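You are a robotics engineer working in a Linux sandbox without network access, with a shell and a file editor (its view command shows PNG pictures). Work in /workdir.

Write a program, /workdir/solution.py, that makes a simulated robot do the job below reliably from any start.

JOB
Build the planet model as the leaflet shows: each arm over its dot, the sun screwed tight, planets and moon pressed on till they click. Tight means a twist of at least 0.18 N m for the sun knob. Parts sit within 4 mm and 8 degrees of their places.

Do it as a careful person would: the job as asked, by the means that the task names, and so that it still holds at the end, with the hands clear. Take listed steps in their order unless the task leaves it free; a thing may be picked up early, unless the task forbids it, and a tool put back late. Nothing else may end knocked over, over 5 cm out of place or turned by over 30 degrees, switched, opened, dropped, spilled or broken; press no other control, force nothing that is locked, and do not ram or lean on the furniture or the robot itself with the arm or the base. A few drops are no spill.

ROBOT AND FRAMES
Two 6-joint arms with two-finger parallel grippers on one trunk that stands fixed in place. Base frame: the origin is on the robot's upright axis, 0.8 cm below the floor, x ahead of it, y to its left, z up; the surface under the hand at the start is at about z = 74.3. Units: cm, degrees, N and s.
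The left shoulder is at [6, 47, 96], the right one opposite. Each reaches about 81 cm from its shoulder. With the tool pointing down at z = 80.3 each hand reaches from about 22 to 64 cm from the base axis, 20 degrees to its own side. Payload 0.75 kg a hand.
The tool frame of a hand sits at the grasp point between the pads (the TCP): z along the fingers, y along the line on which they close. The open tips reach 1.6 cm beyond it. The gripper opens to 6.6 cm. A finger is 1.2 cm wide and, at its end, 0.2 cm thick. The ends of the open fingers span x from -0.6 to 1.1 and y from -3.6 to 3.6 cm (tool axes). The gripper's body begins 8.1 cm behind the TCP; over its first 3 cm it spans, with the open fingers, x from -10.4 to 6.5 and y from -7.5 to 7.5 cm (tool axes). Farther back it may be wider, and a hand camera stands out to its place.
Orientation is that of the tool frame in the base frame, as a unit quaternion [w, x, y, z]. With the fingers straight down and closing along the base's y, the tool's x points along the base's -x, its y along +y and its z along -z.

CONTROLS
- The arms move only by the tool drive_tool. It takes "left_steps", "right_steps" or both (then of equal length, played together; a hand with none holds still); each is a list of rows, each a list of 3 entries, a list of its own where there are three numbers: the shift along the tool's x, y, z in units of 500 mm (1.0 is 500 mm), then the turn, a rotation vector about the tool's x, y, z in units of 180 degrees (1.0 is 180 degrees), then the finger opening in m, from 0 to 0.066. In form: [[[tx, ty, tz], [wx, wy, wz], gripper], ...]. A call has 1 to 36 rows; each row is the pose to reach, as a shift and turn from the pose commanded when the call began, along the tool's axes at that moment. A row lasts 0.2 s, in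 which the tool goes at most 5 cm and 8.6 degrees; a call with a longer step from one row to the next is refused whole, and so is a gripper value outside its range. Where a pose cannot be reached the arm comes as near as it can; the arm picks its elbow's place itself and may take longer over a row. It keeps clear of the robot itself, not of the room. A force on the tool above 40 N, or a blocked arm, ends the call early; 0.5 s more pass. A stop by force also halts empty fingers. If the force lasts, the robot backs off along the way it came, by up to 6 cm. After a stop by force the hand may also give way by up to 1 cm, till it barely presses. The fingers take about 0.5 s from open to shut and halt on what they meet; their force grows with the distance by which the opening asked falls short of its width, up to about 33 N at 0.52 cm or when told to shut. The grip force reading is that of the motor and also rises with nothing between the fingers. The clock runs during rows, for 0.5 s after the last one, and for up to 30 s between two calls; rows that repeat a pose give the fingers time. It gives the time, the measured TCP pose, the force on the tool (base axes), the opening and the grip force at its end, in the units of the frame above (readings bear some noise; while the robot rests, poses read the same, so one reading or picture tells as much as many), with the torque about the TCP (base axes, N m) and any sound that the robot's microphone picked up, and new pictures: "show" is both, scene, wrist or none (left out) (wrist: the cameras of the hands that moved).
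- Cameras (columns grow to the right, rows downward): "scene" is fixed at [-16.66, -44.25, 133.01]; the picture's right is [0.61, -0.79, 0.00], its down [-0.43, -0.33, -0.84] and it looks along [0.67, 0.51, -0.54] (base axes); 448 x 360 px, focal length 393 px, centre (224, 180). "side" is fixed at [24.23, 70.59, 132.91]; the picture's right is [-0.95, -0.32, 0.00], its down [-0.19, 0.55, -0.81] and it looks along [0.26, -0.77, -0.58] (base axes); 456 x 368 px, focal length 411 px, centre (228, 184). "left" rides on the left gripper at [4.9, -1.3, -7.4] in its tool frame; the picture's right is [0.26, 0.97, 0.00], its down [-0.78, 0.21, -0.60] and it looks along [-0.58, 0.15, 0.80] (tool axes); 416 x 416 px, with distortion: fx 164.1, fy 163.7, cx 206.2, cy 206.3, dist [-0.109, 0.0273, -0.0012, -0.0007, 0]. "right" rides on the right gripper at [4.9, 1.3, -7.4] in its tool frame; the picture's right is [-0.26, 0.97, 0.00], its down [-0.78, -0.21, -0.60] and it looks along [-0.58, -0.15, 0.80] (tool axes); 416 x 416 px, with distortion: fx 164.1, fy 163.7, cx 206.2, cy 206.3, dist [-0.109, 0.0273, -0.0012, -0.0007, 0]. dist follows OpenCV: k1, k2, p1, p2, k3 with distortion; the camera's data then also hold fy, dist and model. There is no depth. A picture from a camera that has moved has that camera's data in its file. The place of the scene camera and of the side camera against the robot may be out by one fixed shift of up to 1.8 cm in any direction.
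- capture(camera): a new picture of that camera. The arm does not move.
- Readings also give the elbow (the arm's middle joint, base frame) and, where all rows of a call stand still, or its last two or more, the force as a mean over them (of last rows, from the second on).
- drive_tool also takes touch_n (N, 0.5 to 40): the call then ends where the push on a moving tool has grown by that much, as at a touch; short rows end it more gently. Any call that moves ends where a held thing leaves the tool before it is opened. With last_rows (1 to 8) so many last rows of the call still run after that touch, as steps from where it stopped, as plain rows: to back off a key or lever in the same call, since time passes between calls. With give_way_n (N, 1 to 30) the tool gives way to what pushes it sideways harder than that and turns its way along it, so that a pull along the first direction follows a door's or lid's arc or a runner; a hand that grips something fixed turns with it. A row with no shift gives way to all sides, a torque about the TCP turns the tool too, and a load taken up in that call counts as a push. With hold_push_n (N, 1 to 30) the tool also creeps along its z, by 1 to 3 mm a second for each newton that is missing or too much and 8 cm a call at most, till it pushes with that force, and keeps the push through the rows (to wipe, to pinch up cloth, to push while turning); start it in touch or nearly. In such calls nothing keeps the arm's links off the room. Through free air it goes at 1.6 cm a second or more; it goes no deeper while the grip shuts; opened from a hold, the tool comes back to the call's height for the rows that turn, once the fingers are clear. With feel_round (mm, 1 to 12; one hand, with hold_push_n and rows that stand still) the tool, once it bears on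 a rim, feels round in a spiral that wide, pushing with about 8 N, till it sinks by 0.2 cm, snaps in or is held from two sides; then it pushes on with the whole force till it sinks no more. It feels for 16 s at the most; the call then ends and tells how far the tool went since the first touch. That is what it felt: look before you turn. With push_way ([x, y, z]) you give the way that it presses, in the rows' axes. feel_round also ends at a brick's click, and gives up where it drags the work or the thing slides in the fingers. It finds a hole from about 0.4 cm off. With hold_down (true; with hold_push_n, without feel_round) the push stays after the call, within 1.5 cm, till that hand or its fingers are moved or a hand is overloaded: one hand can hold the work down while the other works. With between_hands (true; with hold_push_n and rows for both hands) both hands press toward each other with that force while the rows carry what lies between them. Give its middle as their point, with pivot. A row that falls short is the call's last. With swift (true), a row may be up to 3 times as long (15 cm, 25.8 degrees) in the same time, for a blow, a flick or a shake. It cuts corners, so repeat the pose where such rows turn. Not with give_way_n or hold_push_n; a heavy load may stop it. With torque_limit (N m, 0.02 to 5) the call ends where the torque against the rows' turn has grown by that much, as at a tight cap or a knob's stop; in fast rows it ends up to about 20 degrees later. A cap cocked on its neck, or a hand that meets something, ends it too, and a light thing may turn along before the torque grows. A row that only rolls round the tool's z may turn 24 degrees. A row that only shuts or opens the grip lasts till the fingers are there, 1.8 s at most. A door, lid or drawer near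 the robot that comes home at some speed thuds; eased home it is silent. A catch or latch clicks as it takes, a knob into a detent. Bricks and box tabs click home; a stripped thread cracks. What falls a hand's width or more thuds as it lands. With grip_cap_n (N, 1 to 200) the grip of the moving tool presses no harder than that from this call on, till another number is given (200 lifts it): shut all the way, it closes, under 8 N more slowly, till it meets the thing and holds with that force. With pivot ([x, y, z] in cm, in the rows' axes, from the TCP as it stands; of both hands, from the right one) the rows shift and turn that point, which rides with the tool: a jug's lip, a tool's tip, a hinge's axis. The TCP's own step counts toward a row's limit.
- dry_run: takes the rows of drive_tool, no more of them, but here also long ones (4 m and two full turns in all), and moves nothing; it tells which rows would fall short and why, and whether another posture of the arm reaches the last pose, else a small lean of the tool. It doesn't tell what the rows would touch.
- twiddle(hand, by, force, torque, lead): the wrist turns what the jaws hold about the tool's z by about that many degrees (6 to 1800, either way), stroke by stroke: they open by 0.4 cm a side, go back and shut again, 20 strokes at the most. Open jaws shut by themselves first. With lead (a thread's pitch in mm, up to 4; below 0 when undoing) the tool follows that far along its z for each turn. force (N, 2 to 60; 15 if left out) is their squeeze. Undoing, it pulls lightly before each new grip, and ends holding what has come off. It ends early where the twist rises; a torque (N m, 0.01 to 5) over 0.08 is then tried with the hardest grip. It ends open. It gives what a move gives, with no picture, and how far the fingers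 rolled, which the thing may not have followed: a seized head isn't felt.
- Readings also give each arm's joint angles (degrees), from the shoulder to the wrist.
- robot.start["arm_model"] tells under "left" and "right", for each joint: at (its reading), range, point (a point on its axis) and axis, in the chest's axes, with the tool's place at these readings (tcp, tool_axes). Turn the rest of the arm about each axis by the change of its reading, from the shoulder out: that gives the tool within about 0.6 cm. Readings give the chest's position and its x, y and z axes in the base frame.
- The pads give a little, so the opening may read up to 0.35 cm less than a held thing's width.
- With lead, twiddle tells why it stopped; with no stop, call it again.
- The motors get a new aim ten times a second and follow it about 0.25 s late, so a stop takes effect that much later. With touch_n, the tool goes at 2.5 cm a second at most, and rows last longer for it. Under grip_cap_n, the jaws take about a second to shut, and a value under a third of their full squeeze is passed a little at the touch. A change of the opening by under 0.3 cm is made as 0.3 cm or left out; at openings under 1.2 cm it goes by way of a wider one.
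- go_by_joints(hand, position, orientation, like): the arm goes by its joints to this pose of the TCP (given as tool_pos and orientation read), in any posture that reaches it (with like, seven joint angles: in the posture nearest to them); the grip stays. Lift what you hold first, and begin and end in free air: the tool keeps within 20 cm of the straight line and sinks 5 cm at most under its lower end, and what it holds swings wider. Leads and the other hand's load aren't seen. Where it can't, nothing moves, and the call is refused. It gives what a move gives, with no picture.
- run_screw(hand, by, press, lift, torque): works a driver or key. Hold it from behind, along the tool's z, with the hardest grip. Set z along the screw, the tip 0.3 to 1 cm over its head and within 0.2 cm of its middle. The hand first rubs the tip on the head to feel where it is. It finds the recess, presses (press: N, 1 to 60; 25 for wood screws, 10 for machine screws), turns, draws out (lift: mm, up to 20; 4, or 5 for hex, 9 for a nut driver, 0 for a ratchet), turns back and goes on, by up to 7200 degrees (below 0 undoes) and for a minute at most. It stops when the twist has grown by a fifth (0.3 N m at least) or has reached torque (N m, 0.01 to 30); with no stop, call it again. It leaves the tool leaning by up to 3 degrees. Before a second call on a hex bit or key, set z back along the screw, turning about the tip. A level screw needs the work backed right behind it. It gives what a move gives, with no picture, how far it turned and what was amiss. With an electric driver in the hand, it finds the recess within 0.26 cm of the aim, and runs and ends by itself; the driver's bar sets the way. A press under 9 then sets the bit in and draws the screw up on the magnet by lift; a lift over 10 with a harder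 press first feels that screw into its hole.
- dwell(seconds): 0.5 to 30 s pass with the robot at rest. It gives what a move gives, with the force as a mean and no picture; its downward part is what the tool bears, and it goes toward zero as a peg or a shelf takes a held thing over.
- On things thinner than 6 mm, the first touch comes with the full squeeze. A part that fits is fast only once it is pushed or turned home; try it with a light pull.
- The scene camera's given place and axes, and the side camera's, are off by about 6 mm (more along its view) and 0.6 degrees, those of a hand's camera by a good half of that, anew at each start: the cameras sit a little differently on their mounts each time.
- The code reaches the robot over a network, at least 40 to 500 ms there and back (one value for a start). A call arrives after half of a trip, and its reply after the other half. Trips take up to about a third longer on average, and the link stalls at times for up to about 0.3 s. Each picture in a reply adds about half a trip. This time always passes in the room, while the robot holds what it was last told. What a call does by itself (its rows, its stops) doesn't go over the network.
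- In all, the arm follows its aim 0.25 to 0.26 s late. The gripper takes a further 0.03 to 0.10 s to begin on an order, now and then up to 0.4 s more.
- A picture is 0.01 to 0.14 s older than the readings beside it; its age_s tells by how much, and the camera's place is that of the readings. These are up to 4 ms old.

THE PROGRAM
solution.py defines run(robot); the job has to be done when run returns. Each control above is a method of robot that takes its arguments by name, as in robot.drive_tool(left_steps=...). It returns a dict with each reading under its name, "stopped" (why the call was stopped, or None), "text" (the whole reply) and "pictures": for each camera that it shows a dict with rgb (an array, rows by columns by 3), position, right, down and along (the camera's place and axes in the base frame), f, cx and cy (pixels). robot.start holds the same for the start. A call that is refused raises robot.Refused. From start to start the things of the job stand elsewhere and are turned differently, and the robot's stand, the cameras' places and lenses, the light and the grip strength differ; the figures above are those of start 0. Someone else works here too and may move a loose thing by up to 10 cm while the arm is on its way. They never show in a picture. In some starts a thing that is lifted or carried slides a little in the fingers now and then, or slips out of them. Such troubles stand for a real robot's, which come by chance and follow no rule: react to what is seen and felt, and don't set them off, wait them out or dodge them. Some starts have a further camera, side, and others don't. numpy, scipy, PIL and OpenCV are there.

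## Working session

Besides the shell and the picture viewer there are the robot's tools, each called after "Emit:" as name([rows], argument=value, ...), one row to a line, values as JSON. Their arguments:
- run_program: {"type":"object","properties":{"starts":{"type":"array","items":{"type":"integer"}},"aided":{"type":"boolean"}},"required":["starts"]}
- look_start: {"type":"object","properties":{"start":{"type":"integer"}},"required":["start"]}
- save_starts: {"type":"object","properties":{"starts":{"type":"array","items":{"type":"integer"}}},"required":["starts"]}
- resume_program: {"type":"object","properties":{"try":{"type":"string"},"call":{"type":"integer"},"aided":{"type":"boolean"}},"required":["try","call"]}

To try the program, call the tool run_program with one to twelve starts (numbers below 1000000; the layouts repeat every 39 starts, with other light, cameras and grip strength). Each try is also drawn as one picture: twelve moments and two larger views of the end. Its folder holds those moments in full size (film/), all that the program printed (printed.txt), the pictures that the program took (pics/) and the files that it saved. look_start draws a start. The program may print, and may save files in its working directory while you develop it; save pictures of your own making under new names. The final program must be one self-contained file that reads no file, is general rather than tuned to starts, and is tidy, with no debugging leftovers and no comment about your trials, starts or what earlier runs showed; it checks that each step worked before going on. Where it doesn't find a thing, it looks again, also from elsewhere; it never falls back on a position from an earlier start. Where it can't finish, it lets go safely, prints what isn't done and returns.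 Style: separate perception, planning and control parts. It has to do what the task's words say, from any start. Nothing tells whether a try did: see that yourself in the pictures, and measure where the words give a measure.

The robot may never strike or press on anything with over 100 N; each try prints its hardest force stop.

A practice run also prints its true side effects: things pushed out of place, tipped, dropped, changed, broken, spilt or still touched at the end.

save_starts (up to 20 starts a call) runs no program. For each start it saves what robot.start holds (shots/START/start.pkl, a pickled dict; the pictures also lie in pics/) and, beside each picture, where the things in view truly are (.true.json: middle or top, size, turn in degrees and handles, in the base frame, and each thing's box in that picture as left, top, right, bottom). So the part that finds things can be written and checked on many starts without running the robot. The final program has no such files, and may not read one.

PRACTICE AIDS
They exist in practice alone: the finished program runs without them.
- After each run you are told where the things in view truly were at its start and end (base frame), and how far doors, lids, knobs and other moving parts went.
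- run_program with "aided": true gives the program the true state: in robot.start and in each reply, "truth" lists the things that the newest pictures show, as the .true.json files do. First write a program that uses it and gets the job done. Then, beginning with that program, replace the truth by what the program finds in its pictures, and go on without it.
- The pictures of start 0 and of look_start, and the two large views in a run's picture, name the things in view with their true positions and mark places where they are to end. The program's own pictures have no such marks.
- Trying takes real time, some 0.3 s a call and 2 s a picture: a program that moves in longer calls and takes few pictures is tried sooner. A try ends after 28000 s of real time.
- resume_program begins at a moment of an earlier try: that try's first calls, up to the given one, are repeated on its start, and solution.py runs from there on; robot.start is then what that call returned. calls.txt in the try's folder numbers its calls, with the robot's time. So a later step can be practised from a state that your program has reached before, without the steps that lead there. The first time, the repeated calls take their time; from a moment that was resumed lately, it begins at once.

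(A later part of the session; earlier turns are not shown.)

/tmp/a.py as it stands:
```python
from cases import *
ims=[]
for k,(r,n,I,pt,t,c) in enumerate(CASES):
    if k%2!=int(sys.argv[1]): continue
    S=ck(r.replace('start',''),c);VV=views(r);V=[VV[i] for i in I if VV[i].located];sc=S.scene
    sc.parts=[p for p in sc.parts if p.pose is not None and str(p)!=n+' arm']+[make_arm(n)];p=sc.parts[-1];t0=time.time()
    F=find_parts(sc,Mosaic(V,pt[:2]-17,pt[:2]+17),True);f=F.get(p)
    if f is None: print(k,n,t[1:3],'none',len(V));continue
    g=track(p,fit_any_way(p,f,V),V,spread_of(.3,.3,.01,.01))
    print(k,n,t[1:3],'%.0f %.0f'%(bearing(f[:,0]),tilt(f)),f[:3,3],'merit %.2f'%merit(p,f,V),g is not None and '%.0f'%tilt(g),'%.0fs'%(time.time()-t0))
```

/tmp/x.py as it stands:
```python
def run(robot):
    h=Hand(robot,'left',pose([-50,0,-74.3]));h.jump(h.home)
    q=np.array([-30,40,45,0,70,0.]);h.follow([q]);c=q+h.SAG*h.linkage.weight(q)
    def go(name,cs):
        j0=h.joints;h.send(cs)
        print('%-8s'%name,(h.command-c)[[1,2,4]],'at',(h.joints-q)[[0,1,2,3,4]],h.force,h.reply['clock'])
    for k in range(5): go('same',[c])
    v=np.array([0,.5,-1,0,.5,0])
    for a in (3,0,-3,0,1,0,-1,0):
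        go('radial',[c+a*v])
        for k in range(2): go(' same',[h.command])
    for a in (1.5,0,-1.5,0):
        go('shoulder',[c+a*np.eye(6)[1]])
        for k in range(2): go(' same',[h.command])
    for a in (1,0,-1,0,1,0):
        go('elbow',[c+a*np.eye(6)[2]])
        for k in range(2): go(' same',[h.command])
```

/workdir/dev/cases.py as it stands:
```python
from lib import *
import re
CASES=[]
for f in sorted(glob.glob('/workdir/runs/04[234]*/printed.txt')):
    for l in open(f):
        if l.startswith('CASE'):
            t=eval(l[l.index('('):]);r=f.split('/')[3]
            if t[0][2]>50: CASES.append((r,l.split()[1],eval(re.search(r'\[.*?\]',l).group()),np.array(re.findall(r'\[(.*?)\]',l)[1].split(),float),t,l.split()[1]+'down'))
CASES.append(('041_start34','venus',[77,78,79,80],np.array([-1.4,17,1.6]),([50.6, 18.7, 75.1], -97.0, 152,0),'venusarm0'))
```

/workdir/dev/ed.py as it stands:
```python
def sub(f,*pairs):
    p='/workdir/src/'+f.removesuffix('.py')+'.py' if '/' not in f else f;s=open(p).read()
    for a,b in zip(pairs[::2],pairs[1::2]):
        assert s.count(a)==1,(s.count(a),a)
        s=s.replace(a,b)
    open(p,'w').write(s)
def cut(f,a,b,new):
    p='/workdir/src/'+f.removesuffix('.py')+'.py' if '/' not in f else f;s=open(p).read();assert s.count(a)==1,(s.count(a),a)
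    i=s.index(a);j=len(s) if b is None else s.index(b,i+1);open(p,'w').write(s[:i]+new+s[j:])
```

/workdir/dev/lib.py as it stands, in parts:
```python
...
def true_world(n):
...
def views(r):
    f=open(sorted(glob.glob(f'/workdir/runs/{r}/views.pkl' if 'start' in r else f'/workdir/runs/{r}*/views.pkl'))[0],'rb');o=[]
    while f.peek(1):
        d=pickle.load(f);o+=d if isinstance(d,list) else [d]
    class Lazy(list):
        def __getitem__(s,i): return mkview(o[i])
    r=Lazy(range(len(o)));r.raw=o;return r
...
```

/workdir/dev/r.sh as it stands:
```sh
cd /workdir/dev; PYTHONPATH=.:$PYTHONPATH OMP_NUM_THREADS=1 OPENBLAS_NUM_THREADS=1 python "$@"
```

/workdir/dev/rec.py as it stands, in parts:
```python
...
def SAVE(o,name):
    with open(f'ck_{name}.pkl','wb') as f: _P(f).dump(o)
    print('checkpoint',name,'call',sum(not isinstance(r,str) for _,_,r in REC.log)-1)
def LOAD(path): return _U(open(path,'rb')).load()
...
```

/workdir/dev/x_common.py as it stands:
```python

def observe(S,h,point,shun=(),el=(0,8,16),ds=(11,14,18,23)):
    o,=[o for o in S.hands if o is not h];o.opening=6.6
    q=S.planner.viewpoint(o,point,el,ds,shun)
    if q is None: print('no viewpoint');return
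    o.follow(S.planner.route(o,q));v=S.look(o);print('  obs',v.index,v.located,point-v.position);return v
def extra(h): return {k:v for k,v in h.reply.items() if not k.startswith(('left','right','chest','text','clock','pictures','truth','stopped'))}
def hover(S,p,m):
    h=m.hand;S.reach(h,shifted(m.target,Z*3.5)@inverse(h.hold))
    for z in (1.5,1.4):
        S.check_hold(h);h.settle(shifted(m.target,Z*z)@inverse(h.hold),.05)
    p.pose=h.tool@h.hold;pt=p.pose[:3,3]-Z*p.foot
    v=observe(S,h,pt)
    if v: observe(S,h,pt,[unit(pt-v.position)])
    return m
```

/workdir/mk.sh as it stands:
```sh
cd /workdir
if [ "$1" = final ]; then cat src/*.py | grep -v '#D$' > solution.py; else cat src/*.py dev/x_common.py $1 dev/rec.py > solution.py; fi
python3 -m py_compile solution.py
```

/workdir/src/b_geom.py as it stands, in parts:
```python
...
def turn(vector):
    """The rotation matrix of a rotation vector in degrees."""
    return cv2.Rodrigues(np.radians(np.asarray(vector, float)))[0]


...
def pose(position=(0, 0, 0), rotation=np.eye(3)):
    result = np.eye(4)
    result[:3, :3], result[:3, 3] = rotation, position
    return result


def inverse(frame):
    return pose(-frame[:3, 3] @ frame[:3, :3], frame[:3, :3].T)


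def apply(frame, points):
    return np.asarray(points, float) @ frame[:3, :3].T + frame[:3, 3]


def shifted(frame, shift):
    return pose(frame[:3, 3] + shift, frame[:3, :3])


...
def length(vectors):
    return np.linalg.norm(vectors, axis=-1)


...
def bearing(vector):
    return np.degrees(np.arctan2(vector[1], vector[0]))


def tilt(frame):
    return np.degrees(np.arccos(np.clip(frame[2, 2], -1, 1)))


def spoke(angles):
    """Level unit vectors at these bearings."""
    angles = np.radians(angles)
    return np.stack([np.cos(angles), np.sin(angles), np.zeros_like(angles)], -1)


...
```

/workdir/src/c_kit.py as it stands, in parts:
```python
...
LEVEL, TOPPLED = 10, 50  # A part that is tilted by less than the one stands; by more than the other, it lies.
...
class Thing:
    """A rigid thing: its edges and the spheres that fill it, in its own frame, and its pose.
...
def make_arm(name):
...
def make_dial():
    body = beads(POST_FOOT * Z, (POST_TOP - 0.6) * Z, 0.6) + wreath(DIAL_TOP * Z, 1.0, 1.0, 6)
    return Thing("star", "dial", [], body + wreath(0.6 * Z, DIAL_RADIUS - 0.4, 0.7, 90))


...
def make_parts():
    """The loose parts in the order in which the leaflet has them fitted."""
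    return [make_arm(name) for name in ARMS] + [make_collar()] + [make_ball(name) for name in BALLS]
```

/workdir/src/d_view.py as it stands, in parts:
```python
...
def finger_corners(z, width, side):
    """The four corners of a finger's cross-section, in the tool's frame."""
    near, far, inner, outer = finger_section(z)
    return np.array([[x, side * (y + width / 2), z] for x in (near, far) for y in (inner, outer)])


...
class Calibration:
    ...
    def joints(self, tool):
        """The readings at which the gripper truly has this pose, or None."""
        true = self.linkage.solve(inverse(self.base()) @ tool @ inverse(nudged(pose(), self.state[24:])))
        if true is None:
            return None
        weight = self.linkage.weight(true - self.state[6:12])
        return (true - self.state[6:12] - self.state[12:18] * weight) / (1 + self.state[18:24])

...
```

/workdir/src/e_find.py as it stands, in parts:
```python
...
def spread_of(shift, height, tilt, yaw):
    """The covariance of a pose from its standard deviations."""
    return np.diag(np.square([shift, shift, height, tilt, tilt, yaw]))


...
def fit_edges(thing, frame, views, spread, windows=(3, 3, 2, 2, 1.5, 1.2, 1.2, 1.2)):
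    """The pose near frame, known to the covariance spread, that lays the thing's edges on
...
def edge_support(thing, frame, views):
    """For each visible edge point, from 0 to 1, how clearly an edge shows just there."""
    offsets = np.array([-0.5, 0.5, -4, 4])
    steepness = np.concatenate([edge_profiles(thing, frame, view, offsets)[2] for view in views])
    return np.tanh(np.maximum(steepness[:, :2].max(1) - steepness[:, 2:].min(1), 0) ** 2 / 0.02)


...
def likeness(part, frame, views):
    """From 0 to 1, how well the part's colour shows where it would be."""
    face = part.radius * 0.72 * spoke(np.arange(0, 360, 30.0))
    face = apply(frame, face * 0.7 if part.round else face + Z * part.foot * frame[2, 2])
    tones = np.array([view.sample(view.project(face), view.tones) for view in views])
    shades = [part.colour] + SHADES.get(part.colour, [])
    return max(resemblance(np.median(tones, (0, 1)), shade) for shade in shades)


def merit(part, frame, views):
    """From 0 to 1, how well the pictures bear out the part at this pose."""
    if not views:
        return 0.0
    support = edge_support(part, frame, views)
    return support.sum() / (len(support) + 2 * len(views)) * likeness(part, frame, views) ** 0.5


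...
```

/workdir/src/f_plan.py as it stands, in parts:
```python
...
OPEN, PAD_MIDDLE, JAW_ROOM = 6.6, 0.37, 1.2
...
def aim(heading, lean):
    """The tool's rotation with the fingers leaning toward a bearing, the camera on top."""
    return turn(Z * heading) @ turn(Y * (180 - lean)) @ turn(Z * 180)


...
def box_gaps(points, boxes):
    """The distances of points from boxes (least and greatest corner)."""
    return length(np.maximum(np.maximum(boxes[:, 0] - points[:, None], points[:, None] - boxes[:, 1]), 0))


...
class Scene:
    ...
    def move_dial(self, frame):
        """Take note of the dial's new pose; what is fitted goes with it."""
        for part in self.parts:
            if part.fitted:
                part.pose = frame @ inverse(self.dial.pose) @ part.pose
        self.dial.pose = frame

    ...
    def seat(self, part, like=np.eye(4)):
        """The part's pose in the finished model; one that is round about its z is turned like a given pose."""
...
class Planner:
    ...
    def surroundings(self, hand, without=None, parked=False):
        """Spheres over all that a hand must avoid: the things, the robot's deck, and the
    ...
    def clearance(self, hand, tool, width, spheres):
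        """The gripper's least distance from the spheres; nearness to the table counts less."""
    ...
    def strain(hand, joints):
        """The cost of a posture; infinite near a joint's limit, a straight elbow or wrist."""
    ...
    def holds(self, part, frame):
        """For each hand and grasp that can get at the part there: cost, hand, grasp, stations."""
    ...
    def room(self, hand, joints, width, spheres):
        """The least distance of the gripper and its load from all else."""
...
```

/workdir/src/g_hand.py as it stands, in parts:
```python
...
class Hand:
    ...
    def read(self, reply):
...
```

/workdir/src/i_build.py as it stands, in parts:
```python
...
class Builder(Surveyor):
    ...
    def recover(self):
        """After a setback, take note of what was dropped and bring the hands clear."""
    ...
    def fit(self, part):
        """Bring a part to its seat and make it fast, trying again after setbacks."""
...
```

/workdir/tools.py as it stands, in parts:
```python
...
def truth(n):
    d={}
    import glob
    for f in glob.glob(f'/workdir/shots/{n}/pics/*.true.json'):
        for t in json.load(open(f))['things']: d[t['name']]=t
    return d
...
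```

```bash
cd /workdir; (sh dev/r.sh /tmp/a.py 0 > /tmp/o0 2>&1 & sh dev/r.sh /tmp/a.py 1 > /tmp/o1 2>&1; wait); sort -n /tmp/o0 /tmp/o1
```

```text
0 mercury (-3.0, 0) 0 1 [-14.29 -27.86   0.67] merit 0.84 3 12s
1 mercury (-179.0, 13) 180 12 [ -6.7  -28.94   0.93] merit 0.81 12 12s
2 mars (177.0, 37) 175 37 [-0.79  8.1   1.37] merit 0.93 37 8s
3 venus (-6.0, 152) -9 151 [-11.47  12.29   1.2 ] merit 0.91 151 10s
4 mars (-26.0, 87) -30 88 [-10.99  18.66   1.5 ] merit 0.89 88 10s
5 venus (154.0, 138) 150 138 [-7.45 23.09  1.36] merit 0.89 139 9s
6 saturn (-26.0, 88) -22 88 [-4.12 22.44  1.51] merit 0.92 88 11s
7 mars (-78.0, 87) -74 88 [-10.48  22.8    1.5 ] merit 0.59 86 8s
8 earth (64.0, 90) 67 91 [-15.96 -26.56   1.51] merit 0.82 91 11s
9 venus (-28.0, 90) -25 90 [-16.57  24.19   1.47] merit 0.78 90 8s
10 mercury (-98.0, 90) -94 91 [ -9.18 -21.     1.51] merit 0.83 91 11s
11 venus (174.0, 90) 173 91 [-8.07 20.76  1.48] merit 0.83 90 10s
12 mercury (-5.0, 90) -6 93 [-16.45   8.12   1.47] merit 0.76 93 14s
13 saturn (145.0, 88) 142 89 [ 3.76 10.94  1.5 ] merit 0.93 89 12s
14 earth (2.0, 90) -1 90 [ -1.36 -21.28   1.49] merit 0.84 90 7s
15 venus (80.0, 90) 77 91 [-11.97   6.14   1.5 ] merit 0.83 91 9s
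16 mercury (-3.0, 90) -6 91 [  1.02 -27.18   1.51] merit 0.82 91 12s
17 venus (-97.0, 152) -96 151 [ 0.37 21.92  1.21] merit 0.89 151 11s
```

```bash
cd /workdir; for r in runs/04[23]*; do echo $r; grep -E "^CASE|checkpoint|Setback" $r/printed.txt | sed -E 's/\[[0-9, ]+\] \[[^]]*\]//' | cut -c1-110 | paste - - ; done; grep -n "checkpoint" runs/041_start34/printed.txt | head -12
```

```text
runs/042_start33
CASE earth arm 1  ([-7.2, -30.1, 2.7], 4.0, 6, [-0.9, 6.3])	checkpoint earthdown call 75
CASE mercury arm 1  ([33.6, -28.8, 76.0], -3.0, 0, [74.3, 77.7])	checkpoint mercurydown call 101
runs/042_start38
CASE mercury arm 1  ([42.7, -30.1, 77.2], -179.0, 13, [75.0, 79.3])	checkpoint mercurydown call 80
runs/042_start41
CASE mars arm 1  ([45.8, 11.1, 76.8], 177.0, 37, [72.2, 81.4])	checkpoint marsdown call 75
CASE venus arm 1  ([41.7, 12.5, 74.3], -6.0, 152, [70.5, 78.0])	checkpoint venusdown call 103
runs/042_start47
CASE mars arm 1  ([42.7, 20.1, 74.9], -26.0, 87, [72.4, 77.3])	checkpoint marsdown call 79
CASE venus arm 1  ([38.6, 23.7, 74.6], 154.0, 138, [70.8, 78.4])	checkpoint venusdown call 110
runs/043_start33
CASE saturn arm 0  ([48.6, 14.5, 75.3], -26.0, 88, [72.9, 77.7])	checkpoint saturndown call 85
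CASE mars arm 0  ([37.2, 17.3, 75.3], -78.0, 87, [72.9, 77.8])	checkpoint marsdown call 123
CASE earth arm 1  ([34.7, -24.4, 75.3], 64.0, 90, [73.2, 77.4])	checkpoint earthdown call 151
CASE venus arm 0  ([36.1, 23.9, 75.3], -28.0, 90, [73.2, 77.5])	checkpoint venusdown call 190
CASE mercury arm 1  ([36.4, -23.5, 75.9], -98.0, 90, [74.3, 77.4])	checkpoint mercurydown call 229
runs/043_start38
Setback stopped in row 5 (left hand): the held thing left the tool; the commanded pose is now the measured one	CASE venus arm 1  ([39.8, 21.2, 76.1], 174.0, 90, [74.0, 78.3])
checkpoint venusdown call 107	CASE mercury arm 0  ([35.0, 5.2, 76.2], -5.0, 90, [74.0, 78.3])
checkpoint mercurydown call 145	
runs/043_start57
CASE saturn arm 0  ([46.4, 11.2, 75.2], 145.0, 88, [72.8, 77.6])	checkpoint saturndown call 74
CASE earth arm 1  ([54.1, -23.0, 75.2], 2.0, 90, [73.1, 77.3])	checkpoint earthdown call 110
CASE venus arm 0  ([36.5, 8.7, 75.4], 80.0, 90, [73.4, 77.3])	checkpoint venusdown call 146
CASE mercury arm 1  ([53.7, -25.5, 75.6], -3.0, 90, [74.0, 77.2])	checkpoint mercurydown call 180
8:checkpoint saturnarm call 88
29:checkpoint jupiterarm call 124
49:checkpoint marsarm call 164
69:checkpoint eartharm call 200
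88:checkpoint venusarm call 230
98:checkpoint venusarm0 call 249
133:checkpoint mercuryarm call 330
148:checkpoint mercuryarm0 call 357
169:checkpoint mercuryarm2 call 403
190:checkpoint mercuryarm4 call 451
211:checkpoint mercuryarm6 call 508
232:checkpoint mercuryarm8 call 548
```

```bash
cd /workdir; cat > dev/x_r.py <<'E'


def resume(robot,names,upto=99):
    def load(n): r,s,c=n.split('_');return LOAD(f'/workdir/runs/{r}_start{s}/ck_{c}.pkl')
    S=min(map(load,names.split()),key=lambda S:sum(length(np.subtract(h.reply[h.side+'_tool_pos'],robot.start[h.side+'_tool_pos'])) for h in S.hands if h.side+'_tool_pos' in robot.start))
    fresh={str(p):p for p in make_parts()}
    for p in S.scene.parts:
        for k,v in fresh[str(p)].__dict__.items():
            if k in('body','edges') or k not in p.__dict__: setattr(p,k,v)
    S.scene.dial.body=make_dial().body
    for h in S.hands: h.read(dict(h.reply,**robot.start))
    S.recover()
    for p in S.scene.parts[:upto]:
        if not p.fast:
            SAVE(S,p.name+p.kind);S.fit(p)
            if not p.fast and p.kind!='ball': break
    print('UNDONE',[str(p) for p in S.scene.parts[:upto] if not p.fast])
    return S
E
cat > rs.sh <<'E'
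(cat dev/x_r.py; echo "def run(robot): resume(robot,'$1',${2:-99})") > /tmp/x.py; sh mk.sh /tmp/x.py
E
sh rs.sh "041_34_venusarm0 043_33_mercurydown 043_57_mercurydown 042_47_venusdown 042_41_venusdown" 6; cat dg.sh pr.sh
```

```text
sh /workdir/pr.sh $1 | grep -v '^  [^!]\|checkpoint\|True\|^real\|snap\|torque grew\|FAKE' | cut -c1-130 | uniq -c
cd /workdir; n=$(ls runs | tail -1 | cut -c1-3); for d in runs/${n}_*$1; do echo "== $d"; grep -v '^\s*$' $d/printed.txt | grep -v '^    \|Traceback\|, in run$'; done
```

Emit:
resume_program(try="041_start34", call=249, aided=true)

```text
start 34: the program ran to its end; ended at 734 s after 161 calls; force stops 0; side effects: none; picture: runs/044_start34/film.png
truly, at the start (base frame, cm): star dial middle [48.5, -0.4, 80.7], turned -91.0 degrees; saturn arm middle [33.4, 23.3, 79.3], turned -91.0 degrees; jupiter arm middle [32.7, -24.4, 78.7], turned -91.0 degrees; mars arm middle [40.9, 20.6, 78.1], turned -88.0 degrees; earth arm middle [38.7, -24.3, 77.3], turned -91.0 degrees; venus arm middle [45.4, 24.4, 76.8], turned -91.0 degrees; mercury arm middle [51.7, -20.6, 76.1], turned 94.0 degrees; spacer collar middle [46.1, 31.4, 75.0], turned 17.0 degrees; saturn ball middle [56.4, 23.8, 75.8], turned -64.0 degrees; jupiter ball middle [45.6, -30.1, 76.1], turned 120.0 degrees; mars ball middle [50.4, 23.7, 75.4], turned 22.0 degrees; earth ball middle [58.4, -27.2, 75.6], turned 70.0 degrees; moon ball middle [30.9, -10.1, 75.2], turned -73.0 degrees; venus ball middle [59.8, 32.3, 75.5], turned 53.0 degrees; mercury ball middle [62.7, -22.9, 75.3], turned 123.0 degrees; sun knob middle [30.2, 3.8, 76.5], turned 24.0 degrees
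truly, at the end (base frame, cm): star dial middle [48.5, -0.5, 80.7], turned -91.0 degrees; saturn arm middle [48.6, 4.9, 82.0], turned 89.0 degrees; jupiter arm middle [48.4, -5.0, 82.6], turned -91.0 degrees; mars arm middle [51.8, 1.3, 83.3], turned 29.0 degrees; earth arm middle [44.6, -2.6, 83.9], turned -151.0 degrees; venus arm middle [50.4, -1.6, 84.6], turned -30.0 degrees; mercury arm middle [47.2, 0.3, 85.2], turned 149.0 degrees; spacer collar middle [46.1, 31.4, 75.0], turned 17.0 degrees; saturn ball middle [56.4, 23.8, 75.8], turned -64.0 degrees; jupiter ball middle [45.6, -30.1, 76.1], turned 120.0 degrees; mars ball middle [54.3, 27.4, 75.2], turned 180.0 degrees; earth ball middle [58.4, -27.2, 75.6], turned 70.0 degrees; moon ball middle [30.9, -10.1, 75.2], turned -73.0 degrees; venus ball middle [59.8, 32.3, 75.5], turned 53.0 degrees; mercury ball middle [62.7, -22.9, 75.3], turned 123.0 degrees; sun knob middle [30.2, 3.8, 76.5], turned 24.0 degrees
```

```bash
cd /workdir; sh pr.sh | grep -v '^  \(down\|let up\|opened\|fit\|at\) ' | cut -c1-190
```

```text
== runs/044_start34
  !! None stopped in row 7 (left hand): the held thing left the tool; the commanded pose is now the measured one
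  !! None stopped in row 7 (left hand): the held thing left the tool; the commanded pose is now the measured one
checkpoint venusarm call 4
  found venus arm [ 0.38 21.91  1.2 ] [-1.44 17.06 13.75] tilt 151 ([50.6, 18.7, 75.1], -97.0, 152, [71.3, 78.8]) [0, 1, 2, 3]
  inspect venus arm (array([-0.  ,  0.06,  0.  ,  1.37,  0.07,  0.23]), np.float64(1.2036176775061616), np.float64(152.26159740521044)) [4, 5, 6, 7] 4 ([50.6, 18.7, 75.1], -97.0, 152, [71.3,
venus arm left lean 48 yb 90 cost 3.4 False 500.8
  closed 2.9 [ 0.16 -0.09 -0.01 -0.12 -0.22 -0.25]
  hold 11 True [ 0.   -0.01 -0.02 -0.5   0.19 -0.52] 2.9 ([50.8, 18.6, 81.0], -97.0, 152, [77.2, 84.7])
  hold 12 True [-0.01  0.01  0.01  0.07  0.06 -0.12] 2.9 ([43.0, 16.6, 82.7], -7.0, 91, [79.2, 86.2])
  hold 13 True [-0.01  0.    0.01  0.02  0.09 -0.03] 2.9 ([43.0, 16.6, 78.4], 1.0, 91, [74.9, 81.9])
  put ([43.2, 16.5, 77.9], 6.0, 90, [74.4, 81.3])
  inspect venus arm (array([-0.02, -0.01, -0.02,  0.34,  0.22,  0.68]), np.float64(1.2800504555027485), np.float64(89.98410736181053)) [15, 16, 17, 18] 4 ([43.2, 16.5, 77.9], 6.0, 90, [74.4,
venus arm left lean 88 yb 90 cost 3.0 False 575.0
  closed 2.9 [ 0.   -0.05 -0.   -0.14  0.02 -0.1 ]
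  hold 22 True [-0.02  0.03  0.01 -0.43  0.11 -0.05] 2.9 ([43.1, 16.5, 83.8], -57.0, 90, [80.4, 87.3])
  hold 23 True [ 0.    0.01 -0.    0.02  0.07  0.21] 2.9 ([34.6, 26.4, 83.4], 96.0, 45, [79.3, 87.6])
  hold 24 True [-0.01  0.01  0.01  0.03  0.14  0.1 ] 2.9 ([34.5, 26.3, 79.1], 95.0, 45, [74.9, 83.2])
  put ([34.4, 29.1, 76.8], 96.0, 0, [74.4, 79.1])
  inspect venus arm (array([ -0.17,   0.58,  -0.34, -54.24,  -5.1 ,  -1.93]), np.float64(1.038796293280561), np.float64(9.713047611480901)) [26, 27, 28, 29] 4 ([34.4, 29.1, 76.8], 96.0, 0, [
venus arm left lean 35 yb -120 cost 2.7 True 646.5
  closed 2.53 [-0.07 -0.01 -0.01 -0.03  0.03  0.4 ]
  hold 33 True [-0.03  0.02 -0.03  0.99  0.22 -0.44] 2.53 ([34.3, 29.0, 82.8], 96.0, 0, [80.4, 85.2])
  hold 34 True [ 0.03  0.06 -0.05 -0.08  0.54  0.18] 2.5 ([50.2, -1.4, 90.8], -30.0, 2, [88.2, 93.3])
  hold 35 True [-0.01 -0.   -0.06  0.19  1.09 -0.06] 2.5 ([50.3, -1.5, 89.6], -30.0, 3, [87.0, 92.2])
  hold 36 True [-0.03 -0.01 -0.1   0.63  1.41 -0.08] 2.5 ([50.3, -1.5, 89.6], -30.0, 3, [87.0, 92.2])
  home [ 0.08  0.04  0.34 -0.29  0.04 -0.01] [ 1.6 -2.1 14.3]
  end ([50.4, -1.6, 84.6], -30.0, 0, [82.2, 86.9]) ([48.5, -0.5, 80.7], -91.0, 0, [74.4, 87.0]) [-1.76 -0.04]
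checkpoint mercuryarm call 129
mercury arm right lean -25 yb -60 cost 7.5 True 449.0
  closed 2.5 [-0.01 -0.01  0.11 -0.24 -0.05 -0.13]
  hold 41 True [ 0.03 -0.01 -0.   -0.07  0.61  0.05] 2.5 ([51.6, -20.5, 82.0], 94.0, 0, [80.2, 83.7])
  hold 42 True [ 0.01  0.01 -0.01  0.3  -0.15  0.04] 2.5 ([47.0, 0.4, 90.7], 149.0, 0, [88.9, 92.4])
  hold 43 True [ 0.02  0.01 -0.    0.31 -0.28 -0.09] 2.5 ([47.1, 0.2, 89.2], 149.0, 0, [87.5, 91.0])
  hold 44 True [ 0.    0.   -0.    0.08 -0.1   0.04] 2.5 ([47.2, 0.3, 89.0], 150.0, 0, [87.2, 90.7])
  home [ 0.07 -0.02 -0.09 -0.   -0.04 -0.02] [ 6.9  8.2 12.5]
  end ([47.2, 0.3, 85.2], 149.0, 0, [83.5, 86.9]) ([48.5, -0.5, 80.7], -91.0, 0, [74.4, 87.0]) [-1.76 -0.04]
UNDONE []
real 318 cpu 33 views 46
```

Emit:
resume_program(try="043_start33", call=229, aided=true)

```text
start 33: the program ran to its end; ended at 1093 s after 439 calls; force stops 0; side effects: none; picture: runs/045_start33/film.png
truly, at the start (base frame, cm): star dial middle [46.2, -5.7, 80.6], turned -94.0 degrees; saturn arm middle [32.5, 18.8, 79.2], turned -94.0 degrees; jupiter arm middle [29.2, -28.8, 78.6], turned -94.0 degrees; mars arm middle [38.5, 19.6, 78.0], turned -94.0 degrees; earth arm middle [35.2, -29.1, 77.2], turned -94.0 degrees; venus arm middle [46.1, 13.0, 76.6], turned -175.0 degrees; mercury arm middle [41.2, -37.4, 76.0], turned -59.0 degrees; spacer collar middle [49.1, 24.8, 74.9], turned 101.0 degrees; saturn ball middle [57.9, 21.5, 75.7], turned -94.0 degrees; jupiter ball middle [59.2, -27.6, 76.0], turned 150.0 degrees; mars ball middle [58.7, 10.0, 75.3], turned -125.0 degrees; earth ball middle [49.9, -29.0, 75.5], turned -142.0 degrees; moon ball middle [54.4, -22.8, 75.1], turned -2.0 degrees; venus ball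 middle [31.3, 5.6, 75.4], turned -110.0 degrees; mercury ball middle [30.7, -2.7, 75.2], turned 61.0 degrees; sun knob middle [43.7, -27.0, 76.4], turned 26.0 degrees
truly, at the end (base frame, cm): star dial middle [46.1, -5.8, 80.6], turned -94.0 degrees; saturn arm middle [46.5, -0.5, 81.9], turned 86.0 degrees; jupiter arm middle [45.8, -10.3, 82.5], turned -94.0 degrees; mars arm middle [49.5, -4.1, 83.2], turned 26.0 degrees; earth arm middle [42.1, -7.8, 83.8], turned -154.0 degrees; venus arm middle [48.0, -7.0, 84.4], turned -34.0 degrees; mercury arm middle [44.9, -5.0, 85.1], turned 146.0 degrees; spacer collar middle [49.1, 24.8, 74.9], turned 101.0 degrees; saturn ball middle [57.9, 21.5, 75.7], turned -94.0 degrees; jupiter ball middle [59.2, -27.6, 76.0], turned 150.0 degrees; mars ball middle [58.7, 9.9, 75.3], turned -125.0 degrees; earth ball middle [49.9, -29.0, 75.5], turned -142.0 degrees; moon ball middle [54.4, -22.8, 75.1], turned -2.0 degrees; venus ball middle [31.3, 5.6, 75.4], turned -110.0 degrees; mercury ball middle [30.7, -2.7, 75.2], turned 61.0 degrees; sun knob middle [43.7, -27.0, 76.4], turned 26.0 degrees
```

Emit:
resume_program(try="043_start57", call=180, aided=true)

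```text
start 57: the program ran to its end; ended at 1657 s after 668 calls; force stops 0; side effects: none; picture: runs/046_start57/film.png
truly, at the start (base frame, cm): star dial middle [50.4, -3.4, 80.5], turned -88.0 degrees; saturn arm middle [34.1, 19.6, 79.1], turned -88.0 degrees; jupiter arm middle [35.9, -25.3, 78.3], turned 90.0 degrees; mars arm middle [47.8, 24.5, 77.9], turned 61.0 degrees; earth arm middle [50.8, -29.8, 76.9], turned -173.0 degrees; venus arm middle [32.6, -8.3, 76.6], turned -139.0 degrees; mercury arm middle [50.4, -35.9, 75.9], turned -2.0 degrees; spacer collar middle [32.0, 8.2, 74.8], turned 132.0 degrees; saturn ball middle [57.4, 23.8, 75.6], turned -176.0 degrees; jupiter ball middle [65.8, -29.9, 75.9], turned 82.0 degrees; mars ball middle [56.7, 29.8, 75.2], turned 62.0 degrees; earth ball middle [62.3, -34.7, 75.4], turned 13.0 degrees; moon ball middle [30.8, -16.1, 74.0], turned -70.0 degrees; venus ball middle [38.7, 19.8, 75.3], turned -16.0 degrees; mercury ball middle [55.6, -34.5, 75.1], turned 34.0 degrees; sun knob middle [43.4, -20.7, 76.3], turned 121.0 degrees
truly, at the end (base frame, cm): star dial middle [50.4, -3.4, 80.5], turned -88.0 degrees; saturn arm middle [50.2, 2.0, 81.8], turned 92.0 degrees; jupiter arm middle [50.6, -7.9, 82.4], turned -87.0 degrees; mars arm middle [53.6, -1.3, 83.1], turned 32.0 degrees; earth arm middle [46.6, -5.8, 83.7], turned -147.0 degrees; venus arm middle [52.3, -4.4, 84.4], turned -27.0 degrees; mercury arm middle [49.1, -2.7, 85.0], turned 152.0 degrees; spacer collar middle [32.0, 8.2, 74.8], turned 132.0 degrees; saturn ball middle [57.4, 23.8, 75.6], turned -176.0 degrees; jupiter ball middle [65.8, -29.9, 75.9], turned 82.0 degrees; mars ball middle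 [56.7, 29.8, 75.2], turned 62.0 degrees; earth ball middle [62.3, -34.7, 75.4], turned 13.0 degrees; moon ball middle [30.8, -16.1, 74.0], turned -70.0 degrees; venus ball middle [38.7, 19.8, 75.3], turned -16.0 degrees; mercury ball middle [55.6, -34.5, 75.1], turned 34.0 degrees; sun knob middle [43.4, -20.7, 76.3], turned 121.0 degrees
```

```bash
cd /workdir; for r in 045_start33 046_start57; do echo $r; grep -v '^\s*$' runs/$r/printed.txt| grep -v '^  \(down\|let up\|opened\|fit\|at\|hold\|closed\|home\|end\|found\) \|checkp' | sed -E 's/np.float64//g; s/array\(\[[^]]*\]\), //; s/([0-9]\.[0-9][0-9])[0-9]+/\1/g; s/\[[0-9, ]+\] //'| cut -c1-120; done
```

```text
045_start33
  inspect saturn arm ((1.49), (88.67)) 4 ([48.6, 14.5, 75.3], -26.0, 88, [72.9, 77.7])
  inspect mars arm ((1.49), (88.18)) 4 ([37.4, 17.1, 75.3], -80.0, 87, [72.9, 77.8])
  inspect venus arm ((1.46), (87.59)) 4 ([36.1, 23.9, 75.3], -28.0, 90, [73.2, 77.5])
saturn arm left lean -52 yb 0 cost 8.0 False 498.0
  put ([53.7, 15.5, 79.0], 90.0, 3, [73.7, 84.4])
saturn arm left lean 30 yb 120 cost 2.6 True 539.9
jupiter arm right lean 22 yb 120 cost 2.4 True 393.6
  inspect mars arm ((1.50), (88.02)) 4 ([37.4, 17.1, 75.3], -80.0, 87, [72.9, 77.8])
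mars arm left lean 36 yb 180 cost 7.7 False 651.5
  put ([40.1, -2.5, 79.6], 13.0, 0, [75.9, 83.2])
mars arm right lean 30 yb -120 cost 1.9 True 632.7
  inspect earth arm ((1.47), (90.29)) 4 ([34.6, -25.1, 75.3], 64.0, 90, [73.2, 77.4])
  inspect mercury arm ((1.48), (90.42)) 4 ([36.4, -23.6, 75.7], -97.0, 90, [74.0, 77.3])
earth arm right lean -52 yb 30 cost 5.9 False 809.4
  !! thud None
  put ([39.6, -4.4, 78.6], 51.0, 6, [75.0, 82.2])
earth arm right lean 22 yb 120 cost 4.6 True 845.4
  inspect venus arm ((1.45), (90.75)) 4 ([36.1, 23.9, 75.3], -28.0, 90, [73.2, 77.5])
venus arm left lean -52 yb 150 cost 6.4 False 909.7
  put ([40.4, -1.4, 78.2], -40.0, 0, [75.9, 80.6])
venus arm right lean 22 yb -60 cost 2.2 True 892.1
  inspect mercury arm False 4 ([26.9, -30.8, 76.0], -124.0, 0, [74.3, 77.7])
  inspect mercury arm ((0.63), (0.28)) 4 ([26.9, -30.8, 76.0], -124.0, 0, [74.3, 77.7])
mercury arm right lean 22 yb -120 cost 2.9 True 1060.0
UNDONE []
real 827 cpu 76 views 124
046_start57
  inspect saturn arm ((1.50), (88.74)) 4 ([46.4, 11.2, 75.2], 145.0, 88, [72.8, 77.6])
  inspect earth arm False 4 ([54.1, -23.0, 75.2], 2.0, 90, [73.1, 77.3])
saturn arm left lean -52 yb 180 cost 9.9 False 446.9
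  put ([47.4, 14.1, 78.9], 173.0, 3, [73.6, 84.3])
saturn arm left lean 35 yb 120 cost 5.4 True 493.0
jupiter arm right lean 22 yb 60 cost 3.2 True 371.6
mars arm left lean 30 yb -60 cost 1.7 False 552.9
  put ([45.2, -3.9, 79.5], -46.0, 0, [75.8, 83.1])
mars arm right lean 30 yb -60 cost 2.7 True 608.1
  inspect venus arm ((1.42), (93.43)) 4 ([36.3, 8.8, 75.2], 84.0, 90, [73.1, 77.4])
  inspect earth arm ((1.49), (92.20)) 4 ([54.1, -23.0, 75.2], 2.0, 90, [73.1, 77.3])
earth arm right lean 44 yb 180 cost 7.6 False 880.6
Setback: the earth arm is not where it was
  inspect earth arm ((1.49), (91.54)) 4 ([54.1, -23.0, 75.2], 2.0, 90, [73.1, 77.3])
  inspect mercury arm ((1.48), (89.45)) 4 ([53.7, -25.5, 75.6], -3.0, 90, [74.0, 77.2])
earth arm right lean 44 yb 180 cost 7.6 False 970.2
Setback: the earth arm is not where it was
  inspect earth arm ((1.48), (90.71)) 4 ([54.1, -23.0, 75.2], 2.0, 90, [73.1, 77.3])
earth arm right lean 44 yb 180 cost 7.8 False 1039.0
Setback: the earth arm is not where it was
  inspect earth arm ((1.48), (91.06)) 4 ([54.1, -23.0, 75.2], 2.0, 90, [73.1, 77.3])
earth arm right lean 44 yb 180 cost 7.7 False 1114.1
Setback: the earth arm is not where it was
  inspect earth arm ((1.47), (90.93)) 4 ([54.1, -23.0, 75.2], 2.0, 90, [73.1, 77.3])
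earth arm right lean 44 yb 180 cost 7.6 False 1190.1
Setback: the earth arm is not where it was
  inspect earth arm ((1.48), (90.72)) 4 ([54.1, -23.0, 75.2], 2.0, 90, [73.1, 77.3])
earth arm right lean -52 yb 0 cost 7.7 False 1266.1
  put ([38.0, -19.6, 76.9], 57.0, 6, [73.3, 80.5])
earth arm right lean 22 yb 90 cost 4.0 True 1303.5
  inspect venus arm ((1.46), (89.89)) 4 ([36.3, 8.8, 75.2], 84.0, 90, [73.1, 77.4])
venus arm right lean -60 yb 150 cost 5.7 False 1347.3
  put ([42.3, -2.1, 78.2], -46.0, 0, [75.8, 80.5])
venus arm right lean 22 yb -60 cost 2.4 True 1412.8
  inspect mercury arm ((1.43), (89.73)) 4 ([54.1, -25.5, 75.2], -4.0, 90, [73.1, 77.4])
mercury arm right lean 60 yb -30 cost 5.3 False 1489.2
  put ([42.1, 9.9, 75.9], 26.0, 0, [74.2, 77.6])
  inspect mercury arm ((0.62), (0.20)) 4 ([42.1, 9.9, 75.9], 26.0, 0, [74.2, 77.6])
mercury arm left lean 30 yb -120 cost 2.3 False 1557.6
  put ([40.7, 11.2, 75.9], -84.0, 0, [74.2, 77.6])
mercury arm left lean 30 yb 90 cost 4.4 True 1605.7
UNDONE []
real 1404 cpu 154 views 192
```

```bash
cd /workdir; cat > /tmp/b.py <<'E'
from lib import *
VV=views('046_start57');p=make_arm('earth');ims=[]
for i,d in enumerate(VV.raw):
    f=d['poses']['earth arm']
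    if d['by']=='pick' and f is not None and tilt(f)>50 and d['side']=='right' and length(d['pose'][:3,3]-f[:3,3])<18:
        v=VV[i];g=fit_edges(p,f,[v],spread_of(.3,.03,1,3),(5,4,3,3,2,2,1.5,1.2,1.2,1.2))
        e=edge_support(Thing('a','rods',p.edges,[]),g,[v]);print(i,'%.2f %.2f %.2f'%(merit(p,g,[v]),likeness(p,g,[v]),e.mean()),len(e))
E
sh dev/r.sh /tmp/b.py
```

```text
74 0.54 0.34 0.92 108
75 0.24 0.07 0.92 110
88 0.55 0.37 0.90 107
89 0.28 0.09 0.93 110
98 0.54 0.35 0.91 108
99 0.30 0.10 0.93 110
108 0.52 0.31 0.93 109
109 0.25 0.07 0.94 110
118 0.55 0.36 0.90 108
119 0.23 0.06 0.93 110
128 0.89 0.99 nan 0
129 0.88 0.99 0.90 16
130 0.89 0.96 0.94 28/tmp/b.py:7: RuntimeWarning: Mean of empty slice.
  e=edge_support(Thing('a','rods',p.edges,[]),g,[v]);print(i,'%.2f %.2f %.2f'%(merit(p,g,[v]),likeness(p,g,[v]),e.mean()),len(e))
numpy/_core/_methods.py:144: RuntimeWarning: invalid value encountered in divide
  ret = ret.dtype.type(ret / rcount)
```

```bash
cd /workdir; cat > /tmp/e.py <<'E'
from ed import *
sub('e_find','''    """From 0 to 1, how well the part's colour shows where it would be."""
''','''    """From 0 to 1, how well the part's colour shows where it would be."""
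    if part.kind == "arm" and tilt(frame) > TOPPLED:  # The flats of its hub mirror the room.
        return 1.0
''')
E
sh dev/r.sh /tmp/e.py; ls shots | sort -n | tr '\n' ' '; cat dev/u9.py; cat > /tmp/b.py <<'E'
from lib import *
import os
for n in sorted(map(int,os.listdir('/workdir/shots')),key=lambda n:(n%39,n)):
    d=truth(n)['star dial'];print(n,d['centre'][:2],d['yaw'],end=' | ')
E
sh dev/r.sh /tmp/b.py
```

```text
0 1 2 3 4 5 6 7 8 9 10 11 12 13 14 15 16 17 18 19 20 21 22 23 24 25 26 27 28 29 30 31 32 33 34 35 36 37 38 from lib import *
for n in map(int,sys.argv[1:]):
    sc,H,pl=true_world(n);txt='%2d'%n;t0=time.time()
    c=sc.dial.pose[:3,3];sc.mat=np.array([c+[-19,-33,-.8],c+[14,33,0]])
    for p in sc.parts:
        if p.pose is not None: p.pose[2,3]=p.foot
    for p in sc.parts:
        txt+=' '
        for k in range(4):
            if p.pose is None: break
            try: m,fin=pl.next_move(p)
            except Blocked as e: txt+='[%s%s]'%(str(e)[3],'S'*('in its' in str(e)));break
            txt+='%s%.0f%s'%(m.hand.side[0],np.degrees(np.arcsin(m.grasp[2,0])),'c'*int(p.kind=='arm' and abs(wrap(bearing(m.grasp[:,1])-90,60))<5))
            if fin: break
            txt+='>' if m.target[2,3]-p.foot<1 else '^';p.pose=m.target
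        p.pose=sc.seat(p);p.fitted=True
        if p.kind=='ball':
            try: h,t=pl.touch(p);txt+='/%s%.0f'%(h.side[0],abs(np.degrees(np.arcsin(t[2,0]))))
            except Blocked: txt+='/[T]'
    print(txt,'%.0fs'%(time.time()-t0))
0 [46.3, -3.0] -95.0 | 1 [54.4, 8.8] -91.0 | 2 [51.5, -4.8] -87.0 | 3 [54.3, 0.3] -84.0 | 4 [47.8, 3.9] -95.0 | 5 [48.1, 3.7] -89.0 | 6 [50.0, -4.9] -90.0 | 7 [48.5, 4.9] -88.0 | 8 [46.9, -7.2] -86.0 | 9 [47.2, 5.2] -91.0 | 10 [51.4, 5.3] 2.0 | 11 [50.0, 6.2] -95.0 | 12 [48.0, 3.8] -85.0 | 13 [47.9, -1.6] -96.0 | 14 [48.2, -0.1] -91.0 | 15 [54.5, -0.1] 101.0 | 16 [51.2, 0.6] -87.0 | 17 [47.4, 9.7] -85.0 | 18 [50.0, 6.6] -88.0 | 19 [45.9, 7.4] -87.0 | 20 [50.6, 0.7] -89.0 | 21 [53.8, -6.3] -95.0 | 22 [47.7, 5.0] -95.0 | 23 [46.1, -5.1] -94.0 | 24 [48.6, 3.6] -174.0 | 25 [52.0, 6.7] -88.0 | 26 [49.7, 2.0] -95.0 | 27 [51.1, 3.3] -91.0 | 28 [55.5, -1.3] -92.0 | 29 [46.7, 0.5] -88.0 | 30 [46.4, 4.1] -88.0 | 31 [50.6, 1.9] 179.0 | 32 [54.3, 4.9] -96.0 | 33 [46.2, -5.7] -94.0 | 34 [48.5, -0.4] -91.0 | 35 [51.0, 3.4] -93.0 | 36 [49.0, 9.9] -88.0 | 37 [50.3, 4.0] -85.0 | 38 [46.6, -7.4] -89.0 | 
```

Emit:
save_starts(starts=[54,93,132,171,210])

```text
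shots/54: start.pkl, pics/000_scene.true.json, pics/000_right.true.json, pics/000_left.true.json, pics/000_side.true.json
shots/93: start.pkl, pics/000_scene.true.json, pics/000_right.true.json, pics/000_left.true.json, pics/000_side.true.json
shots/132: start.pkl, pics/000_scene.true.json, pics/000_right.true.json, pics/000_left.true.json, pics/000_side.true.json
shots/171: start.pkl, pics/000_scene.true.json, pics/000_right.true.json, pics/000_left.true.json, pics/000_side.true.json
shots/210: start.pkl, pics/000_scene.true.json, pics/000_right.true.json, pics/000_left.true.json, pics/000_side.true.json
```

```bash
cd /workdir; cat > /tmp/b.py <<'E'
from lib import *
for n in (15,54,93,132,171,210):
    d=truth(n)['star dial'];print(n,d['centre'],d['yaw'],end=' | ')
print()
sc,H,pl=true_world(15);c=sc.dial.pose[:3,3].copy();sc.mat=np.array([c+[-19,-33,-.8],c+[14,33,0]])
for p in sc.parts[:9]: p.pose=sc.seat(p);p.fitted=True
p=sc.parts[9];D0=sc.dial.pose
pl.thorough=True
for d in ([0,0],[-1,0],[-2,0],[-3,0],[-4,0],[0,3],[0,-3],[-2,-2],[-2,2],[-3,-3]):
    sc.move_dial(shifted(D0,np.r_[d,0]));o=[]
    for cost,h,g,st in pl.holds(p,sc.seat(p)):
        for a,f,q in st: o.append((round(cost+a,1),h.side[0],round(np.degrees(np.arcsin(g[2,0]))),round(bearing((f@g)[:3,0])),round(q[2])))
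    print(d,len(o),[tuple(map(str,x)) for x in sorted(o)[:2]])
E
sh dev/r.sh /tmp/b.py
```

```text
15 [54.5, -0.1, 81.0] 101.0 | 54 [54.5, -0.1, 81.6] 101.0 | 93 [54.5, -0.1, 81.3] 101.0 | 132 [54.5, -0.1, 80.5] 101.0 | 171 [54.5, -0.1, 80.7] 101.0 | 210 [54.5, -0.1, 79.8] 101.0 | 
[0, 0] 0 []
[-1, 0] 0 []
[-2, 0] 0 []
[-3, 0] 0 []
[-4, 0] 0 []
[0, 3] 0 []
[0, -3] 0 []
[-2, -2] 0 []
[-2, 2] 0 []
[-3, -3] 0 []
```

```bash
cd /workdir; grep -n -B1 -A14 "^FINGER" src/*.py | cut -d- -f3- | cut -c1-150; cat > /tmp/b.py <<'E'
from lib import *
sc,H,pl=true_world(15);c=sc.dial.pose[:3,3].copy();sc.mat=np.array([c+[-19,-33,-.8],c+[14,33,0]])
for p in sc.parts[:9]: p.pose=sc.seat(p);p.fitted=True
p=sc.parts[9];seat=sc.seat(p)[:3,3]
for cant in (0,7,-7,14,-14,21,-21,28,-28):
  o=[]
  for h in H:
    sp=pl.surroundings(h,p,True)+[0,0,.25,0]
    for hd,lean in product(range(0,360,6),range(-66,67,4)):
        R=aim(hd,lean);R=turn(spoke(hd)*cant)@R;t=pose(seat-R@[PAD_MIDDLE,0,1.1],R)
        q=h.calibration.joints(shifted(t,2.5*Z))
        if q is None or pl.strain(h,q)==np.inf or pl.strain(h,h.calibration.joints(t))==np.inf: continue
        r=[min(pl.clearance(h,shifted(t,z*Z),1.6+w,sp) for z in (0,.7,1.5)) for w in (0,.5,1.2)]
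        o.append((round(min(r[:2]),2),h.side[0],hd,lean,np.round(r,2),round(q[2])))
  o.sort(key=lambda x:-x[0]);print(cant,*[' '.join(map(str,x))+' |' for x in o[:3]])
E
sh dev/r.sh /tmp/b.py
```

```text
# Cross-sections of a finger: z, least and greatest x, inner and outer y beyond the opening.
2.4, 2.4, 0.7, 3.0],
                   [-6.0, -2.6, 2.8, 0.7, 3.0],
                   [-5.2, -2.55, 2.8, 0.66, 3.0],
                   [-4.0, -2.11, 1.98, 0.54, 2.66],
                   [1.6, -0.1, 0.84, -0.01, 0.24]])


def finger_section(z):
    return [np.interp(z, FINGER[:, 0], column) for column in FINGER.T[1:]]


def finger_corners(z, width, side):
    """The four corners of a finger's cross-section, in the tool's frame."""
    near, far, inner, outer = finger_section(z)
    return np.array([[x, side * (y + width / 2), z] for x in (near, far) for y in (inner, outer)])
0 0.06 r 90 66 [ 0.25  0.06 -0.22] 42 | 0.02 r 90 62 [ 0.22  0.02 -0.25] 40 | -0.02 r 90 58 [ 0.18 -0.02 -0.29] 36 |
7 0.13 r 90 66 [ 0.3   0.13 -0.17] 35 | 0.11 r 90 62 [ 0.28  0.11 -0.19] 30 | 0.04 r 84 66 [ 0.26  0.04 -0.26] 48 |
-7 0.09 r 96 66 [ 0.28  0.09 -0.19] 35 | 0.06 r 96 62 [ 0.26  0.06 -0.2 ] 34 | 0.03 r 96 58 [ 0.23  0.03 -0.23] 31 |
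14 0.15 r 84 62 [ 0.15  0.15 -0.16] 38 | 0.14 r 84 58 [ 0.14  0.14 -0.17] 31 | 0.14 r 84 66 [ 0.18  0.14 -0.17] 43 |
-14 0.09 r 102 54 [ 0.13  0.09 -0.14] 25 | 0.06 r 102 50 [ 0.12  0.06 -0.14] 23 | 0.05 r 96 66 [ 0.18  0.05 -0.18] 42 |
21 0.09 r 282 -66 [ 0.09  0.1  -0.14] 36 | 0.06 r 282 -62 [ 0.06  0.06 -0.14] 38 | 0.05 r 84 66 [ 0.05  0.13 -0.17] 37 |
-21 0.06 r 258 -62 [ 0.06  0.06 -0.24] 41 | 0.05 r 96 66 [ 0.05  0.07 -0.17] 48 | 0.04 r 258 -66 [ 0.09  0.04 -0.27] 47 |
28 -0.0 r 300 -22 [-0. -0. -0.] 25 | -0.02 r 300 -26 [-0.02  0.11  0.09] 25 | -0.02 r 336 10 [-0.02  0.1   0.3 ] 26 |
-28 0.06 r 150 -10 [0.06 0.21 0.49] 23 | 0.05 r 120 14 [0.05 0.15 0.14] 24 | 0.05 r 150 -14 [0.05 0.2  0.48] 28 |
```

```bash
cd /workdir; cat > /tmp/b.py <<'E'
from lib import *
sc,H,pl=true_world(15);c=sc.dial.pose[:3,3].copy();sc.mat=np.array([c+[-19,-33,-.8],c+[14,33,0]])
for p in sc.parts[:9]: p.pose=sc.seat(p);p.fitted=True
p=sc.parts[9];seat=sc.seat(p)[:3,3]
def shape(w):
    s=np.array([[finger_corners(z,w,side) for z in np.arange(-6,1.61,.1)] for side in(-1,1)]);sl=np.concatenate([s[:,1:],s[:,:-1]],2).reshape(-1,8,3);return np.stack([sl.min(1),sl.max(1)],1)
B=[shape(1.56+w) for w in (0,.4,1.2)];sun=sc.parts[7].pose[:3,3]
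for depth in (1.05,1.3):
 for cant,L in ((0,40),(0,48),(0,56),(0,66),(8,40),(-8,40),(16,40),(-16,40),(-24,30),(-32,30)):
  o=[]
  for h in H:
    for hd,lean in product(range(0,360,6),range(-L,L+1,4)):
        R=aim(hd,lean);R=turn(spoke(hd)*cant)@R;t=pose(seat-R@[PAD_MIDDLE,0,depth],R)
        r=[min(box_gaps(apply(inverse(t),sun[None]-z*Z),b).min()-2.1 for z in (0,.5,1,1.5)) for b in B]
        if min(r[:2])<-.2: continue
        q=h.calibration.joints(shifted(t,2.5*Z))
        if q is None or pl.strain(h,q)==np.inf or pl.strain(h,h.calibration.joints(t))==np.inf: continue
        o.append((round(min(r[:2]),2),h.side[0],hd,lean,np.round(r,2),round(q[2])))
  o.sort(key=lambda x:-x[0]);print(depth,cant,L,*[' '.join(map(str,x))+' |' for x in o[:2]])
E
sh dev/r.sh /tmp/b.py
```

```text
1.05 0 40 -0.13 r 78 40 [ 0.06 -0.13 -0.49] 31 | -0.13 r 258 -40 [ 0.06 -0.13 -0.5 ] 25 |
1.05 0 48 0.01 r 84 48 [ 0.19  0.01 -0.35] 36 | -0.02 r 264 -48 [ 0.16 -0.02 -0.38] 33 |
1.05 0 56 0.16 r 90 56 [ 0.33  0.16 -0.18] 34 | 0.13 r 90 52 [ 0.3   0.13 -0.21] 28 |
1.05 0 66 0.22 r 90 66 [ 0.39  0.22 -0.13] 42 | 0.19 r 90 62 [ 0.37  0.19 -0.15] 39 |
1.05 8 40 0.02 r 72 40 [ 0.21  0.02 -0.34] 27 | -0.09 r 66 36 [ 0.09 -0.09 -0.46] 24 |
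1.05 -8 40 -0.09 r 246 -40 [ 0.09 -0.09 -0.46] 32 | -0.12 r 90 40 [ 0.03 -0.12 -0.42] 27 |
1.05 16 40 0.07 r 66 40 [ 0.25  0.07 -0.3 ] 25 | -0.07 r 60 36 [ 0.12 -0.07 -0.43] 23 |
1.05 -16 40 0.12 r 102 40 [ 0.23  0.12 -0.1 ] 23 | -0.06 r 96 40 [ 0.06 -0.06 -0.28] 36 |
1.05 -24 30 0.26 r 156 -22 [0.26 0.36 0.59] 24 | 0.22 r 162 -22 [0.22 0.28 0.46] 29 |
1.05 -32 30 0.81 r 156 -6 [0.81 0.87 1.04] 31 | 0.8 r 150 -2 [0.8  0.86 0.99] 28 |
1.3 0 40 -0.03 r 78 40 [ 0.15 -0.03 -0.39] 32 | -0.03 r 258 -40 [ 0.15 -0.03 -0.4 ] 26 |
1.3 0 48 0.11 r 84 48 [ 0.29  0.11 -0.24] 37 | 0.08 r 84 44 [ 0.26  0.08 -0.27] 29 |
1.3 0 56 0.26 r 90 56 [ 0.44  0.26 -0.07] 35 | 0.23 r 90 52 [ 0.41  0.23 -0.1 ] 29 |
1.3 0 66 0.32 r 90 66 [ 0.5   0.32 -0.03] 43 | 0.3 r 90 62 [ 0.48  0.3  -0.04] 40 |
1.3 8 40 0.12 r 72 40 [ 0.3   0.12 -0.25] 28 | 0.01 r 66 36 [ 0.19  0.01 -0.36] 25 |
1.3 -8 40 0.01 r 246 -40 [ 0.19  0.01 -0.36] 33 | -0.02 r 90 40 [ 0.14 -0.02 -0.31] 28 |
1.3 16 40 0.16 r 66 40 [ 0.35  0.16 -0.2 ] 26 | 0.03 r 60 36 [ 0.22  0.03 -0.34] 24 |
1.3 -16 40 0.22 r 102 40 [ 0.33  0.22 -0.01] 24 | 0.04 r 96 40 [ 0.16  0.04 -0.18] 37 |
1.3 -24 30 0.41 r 168 -18 [0.41 0.44 0.54] 23 | 0.3 r 156 -22 [0.3  0.39 0.61] 25 |
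1.3 -32 30 0.96 r 156 -2 [0.96 1.02 1.17] 22 | 0.85 r 156 -6 [0.85 0.91 1.07] 32 |
```

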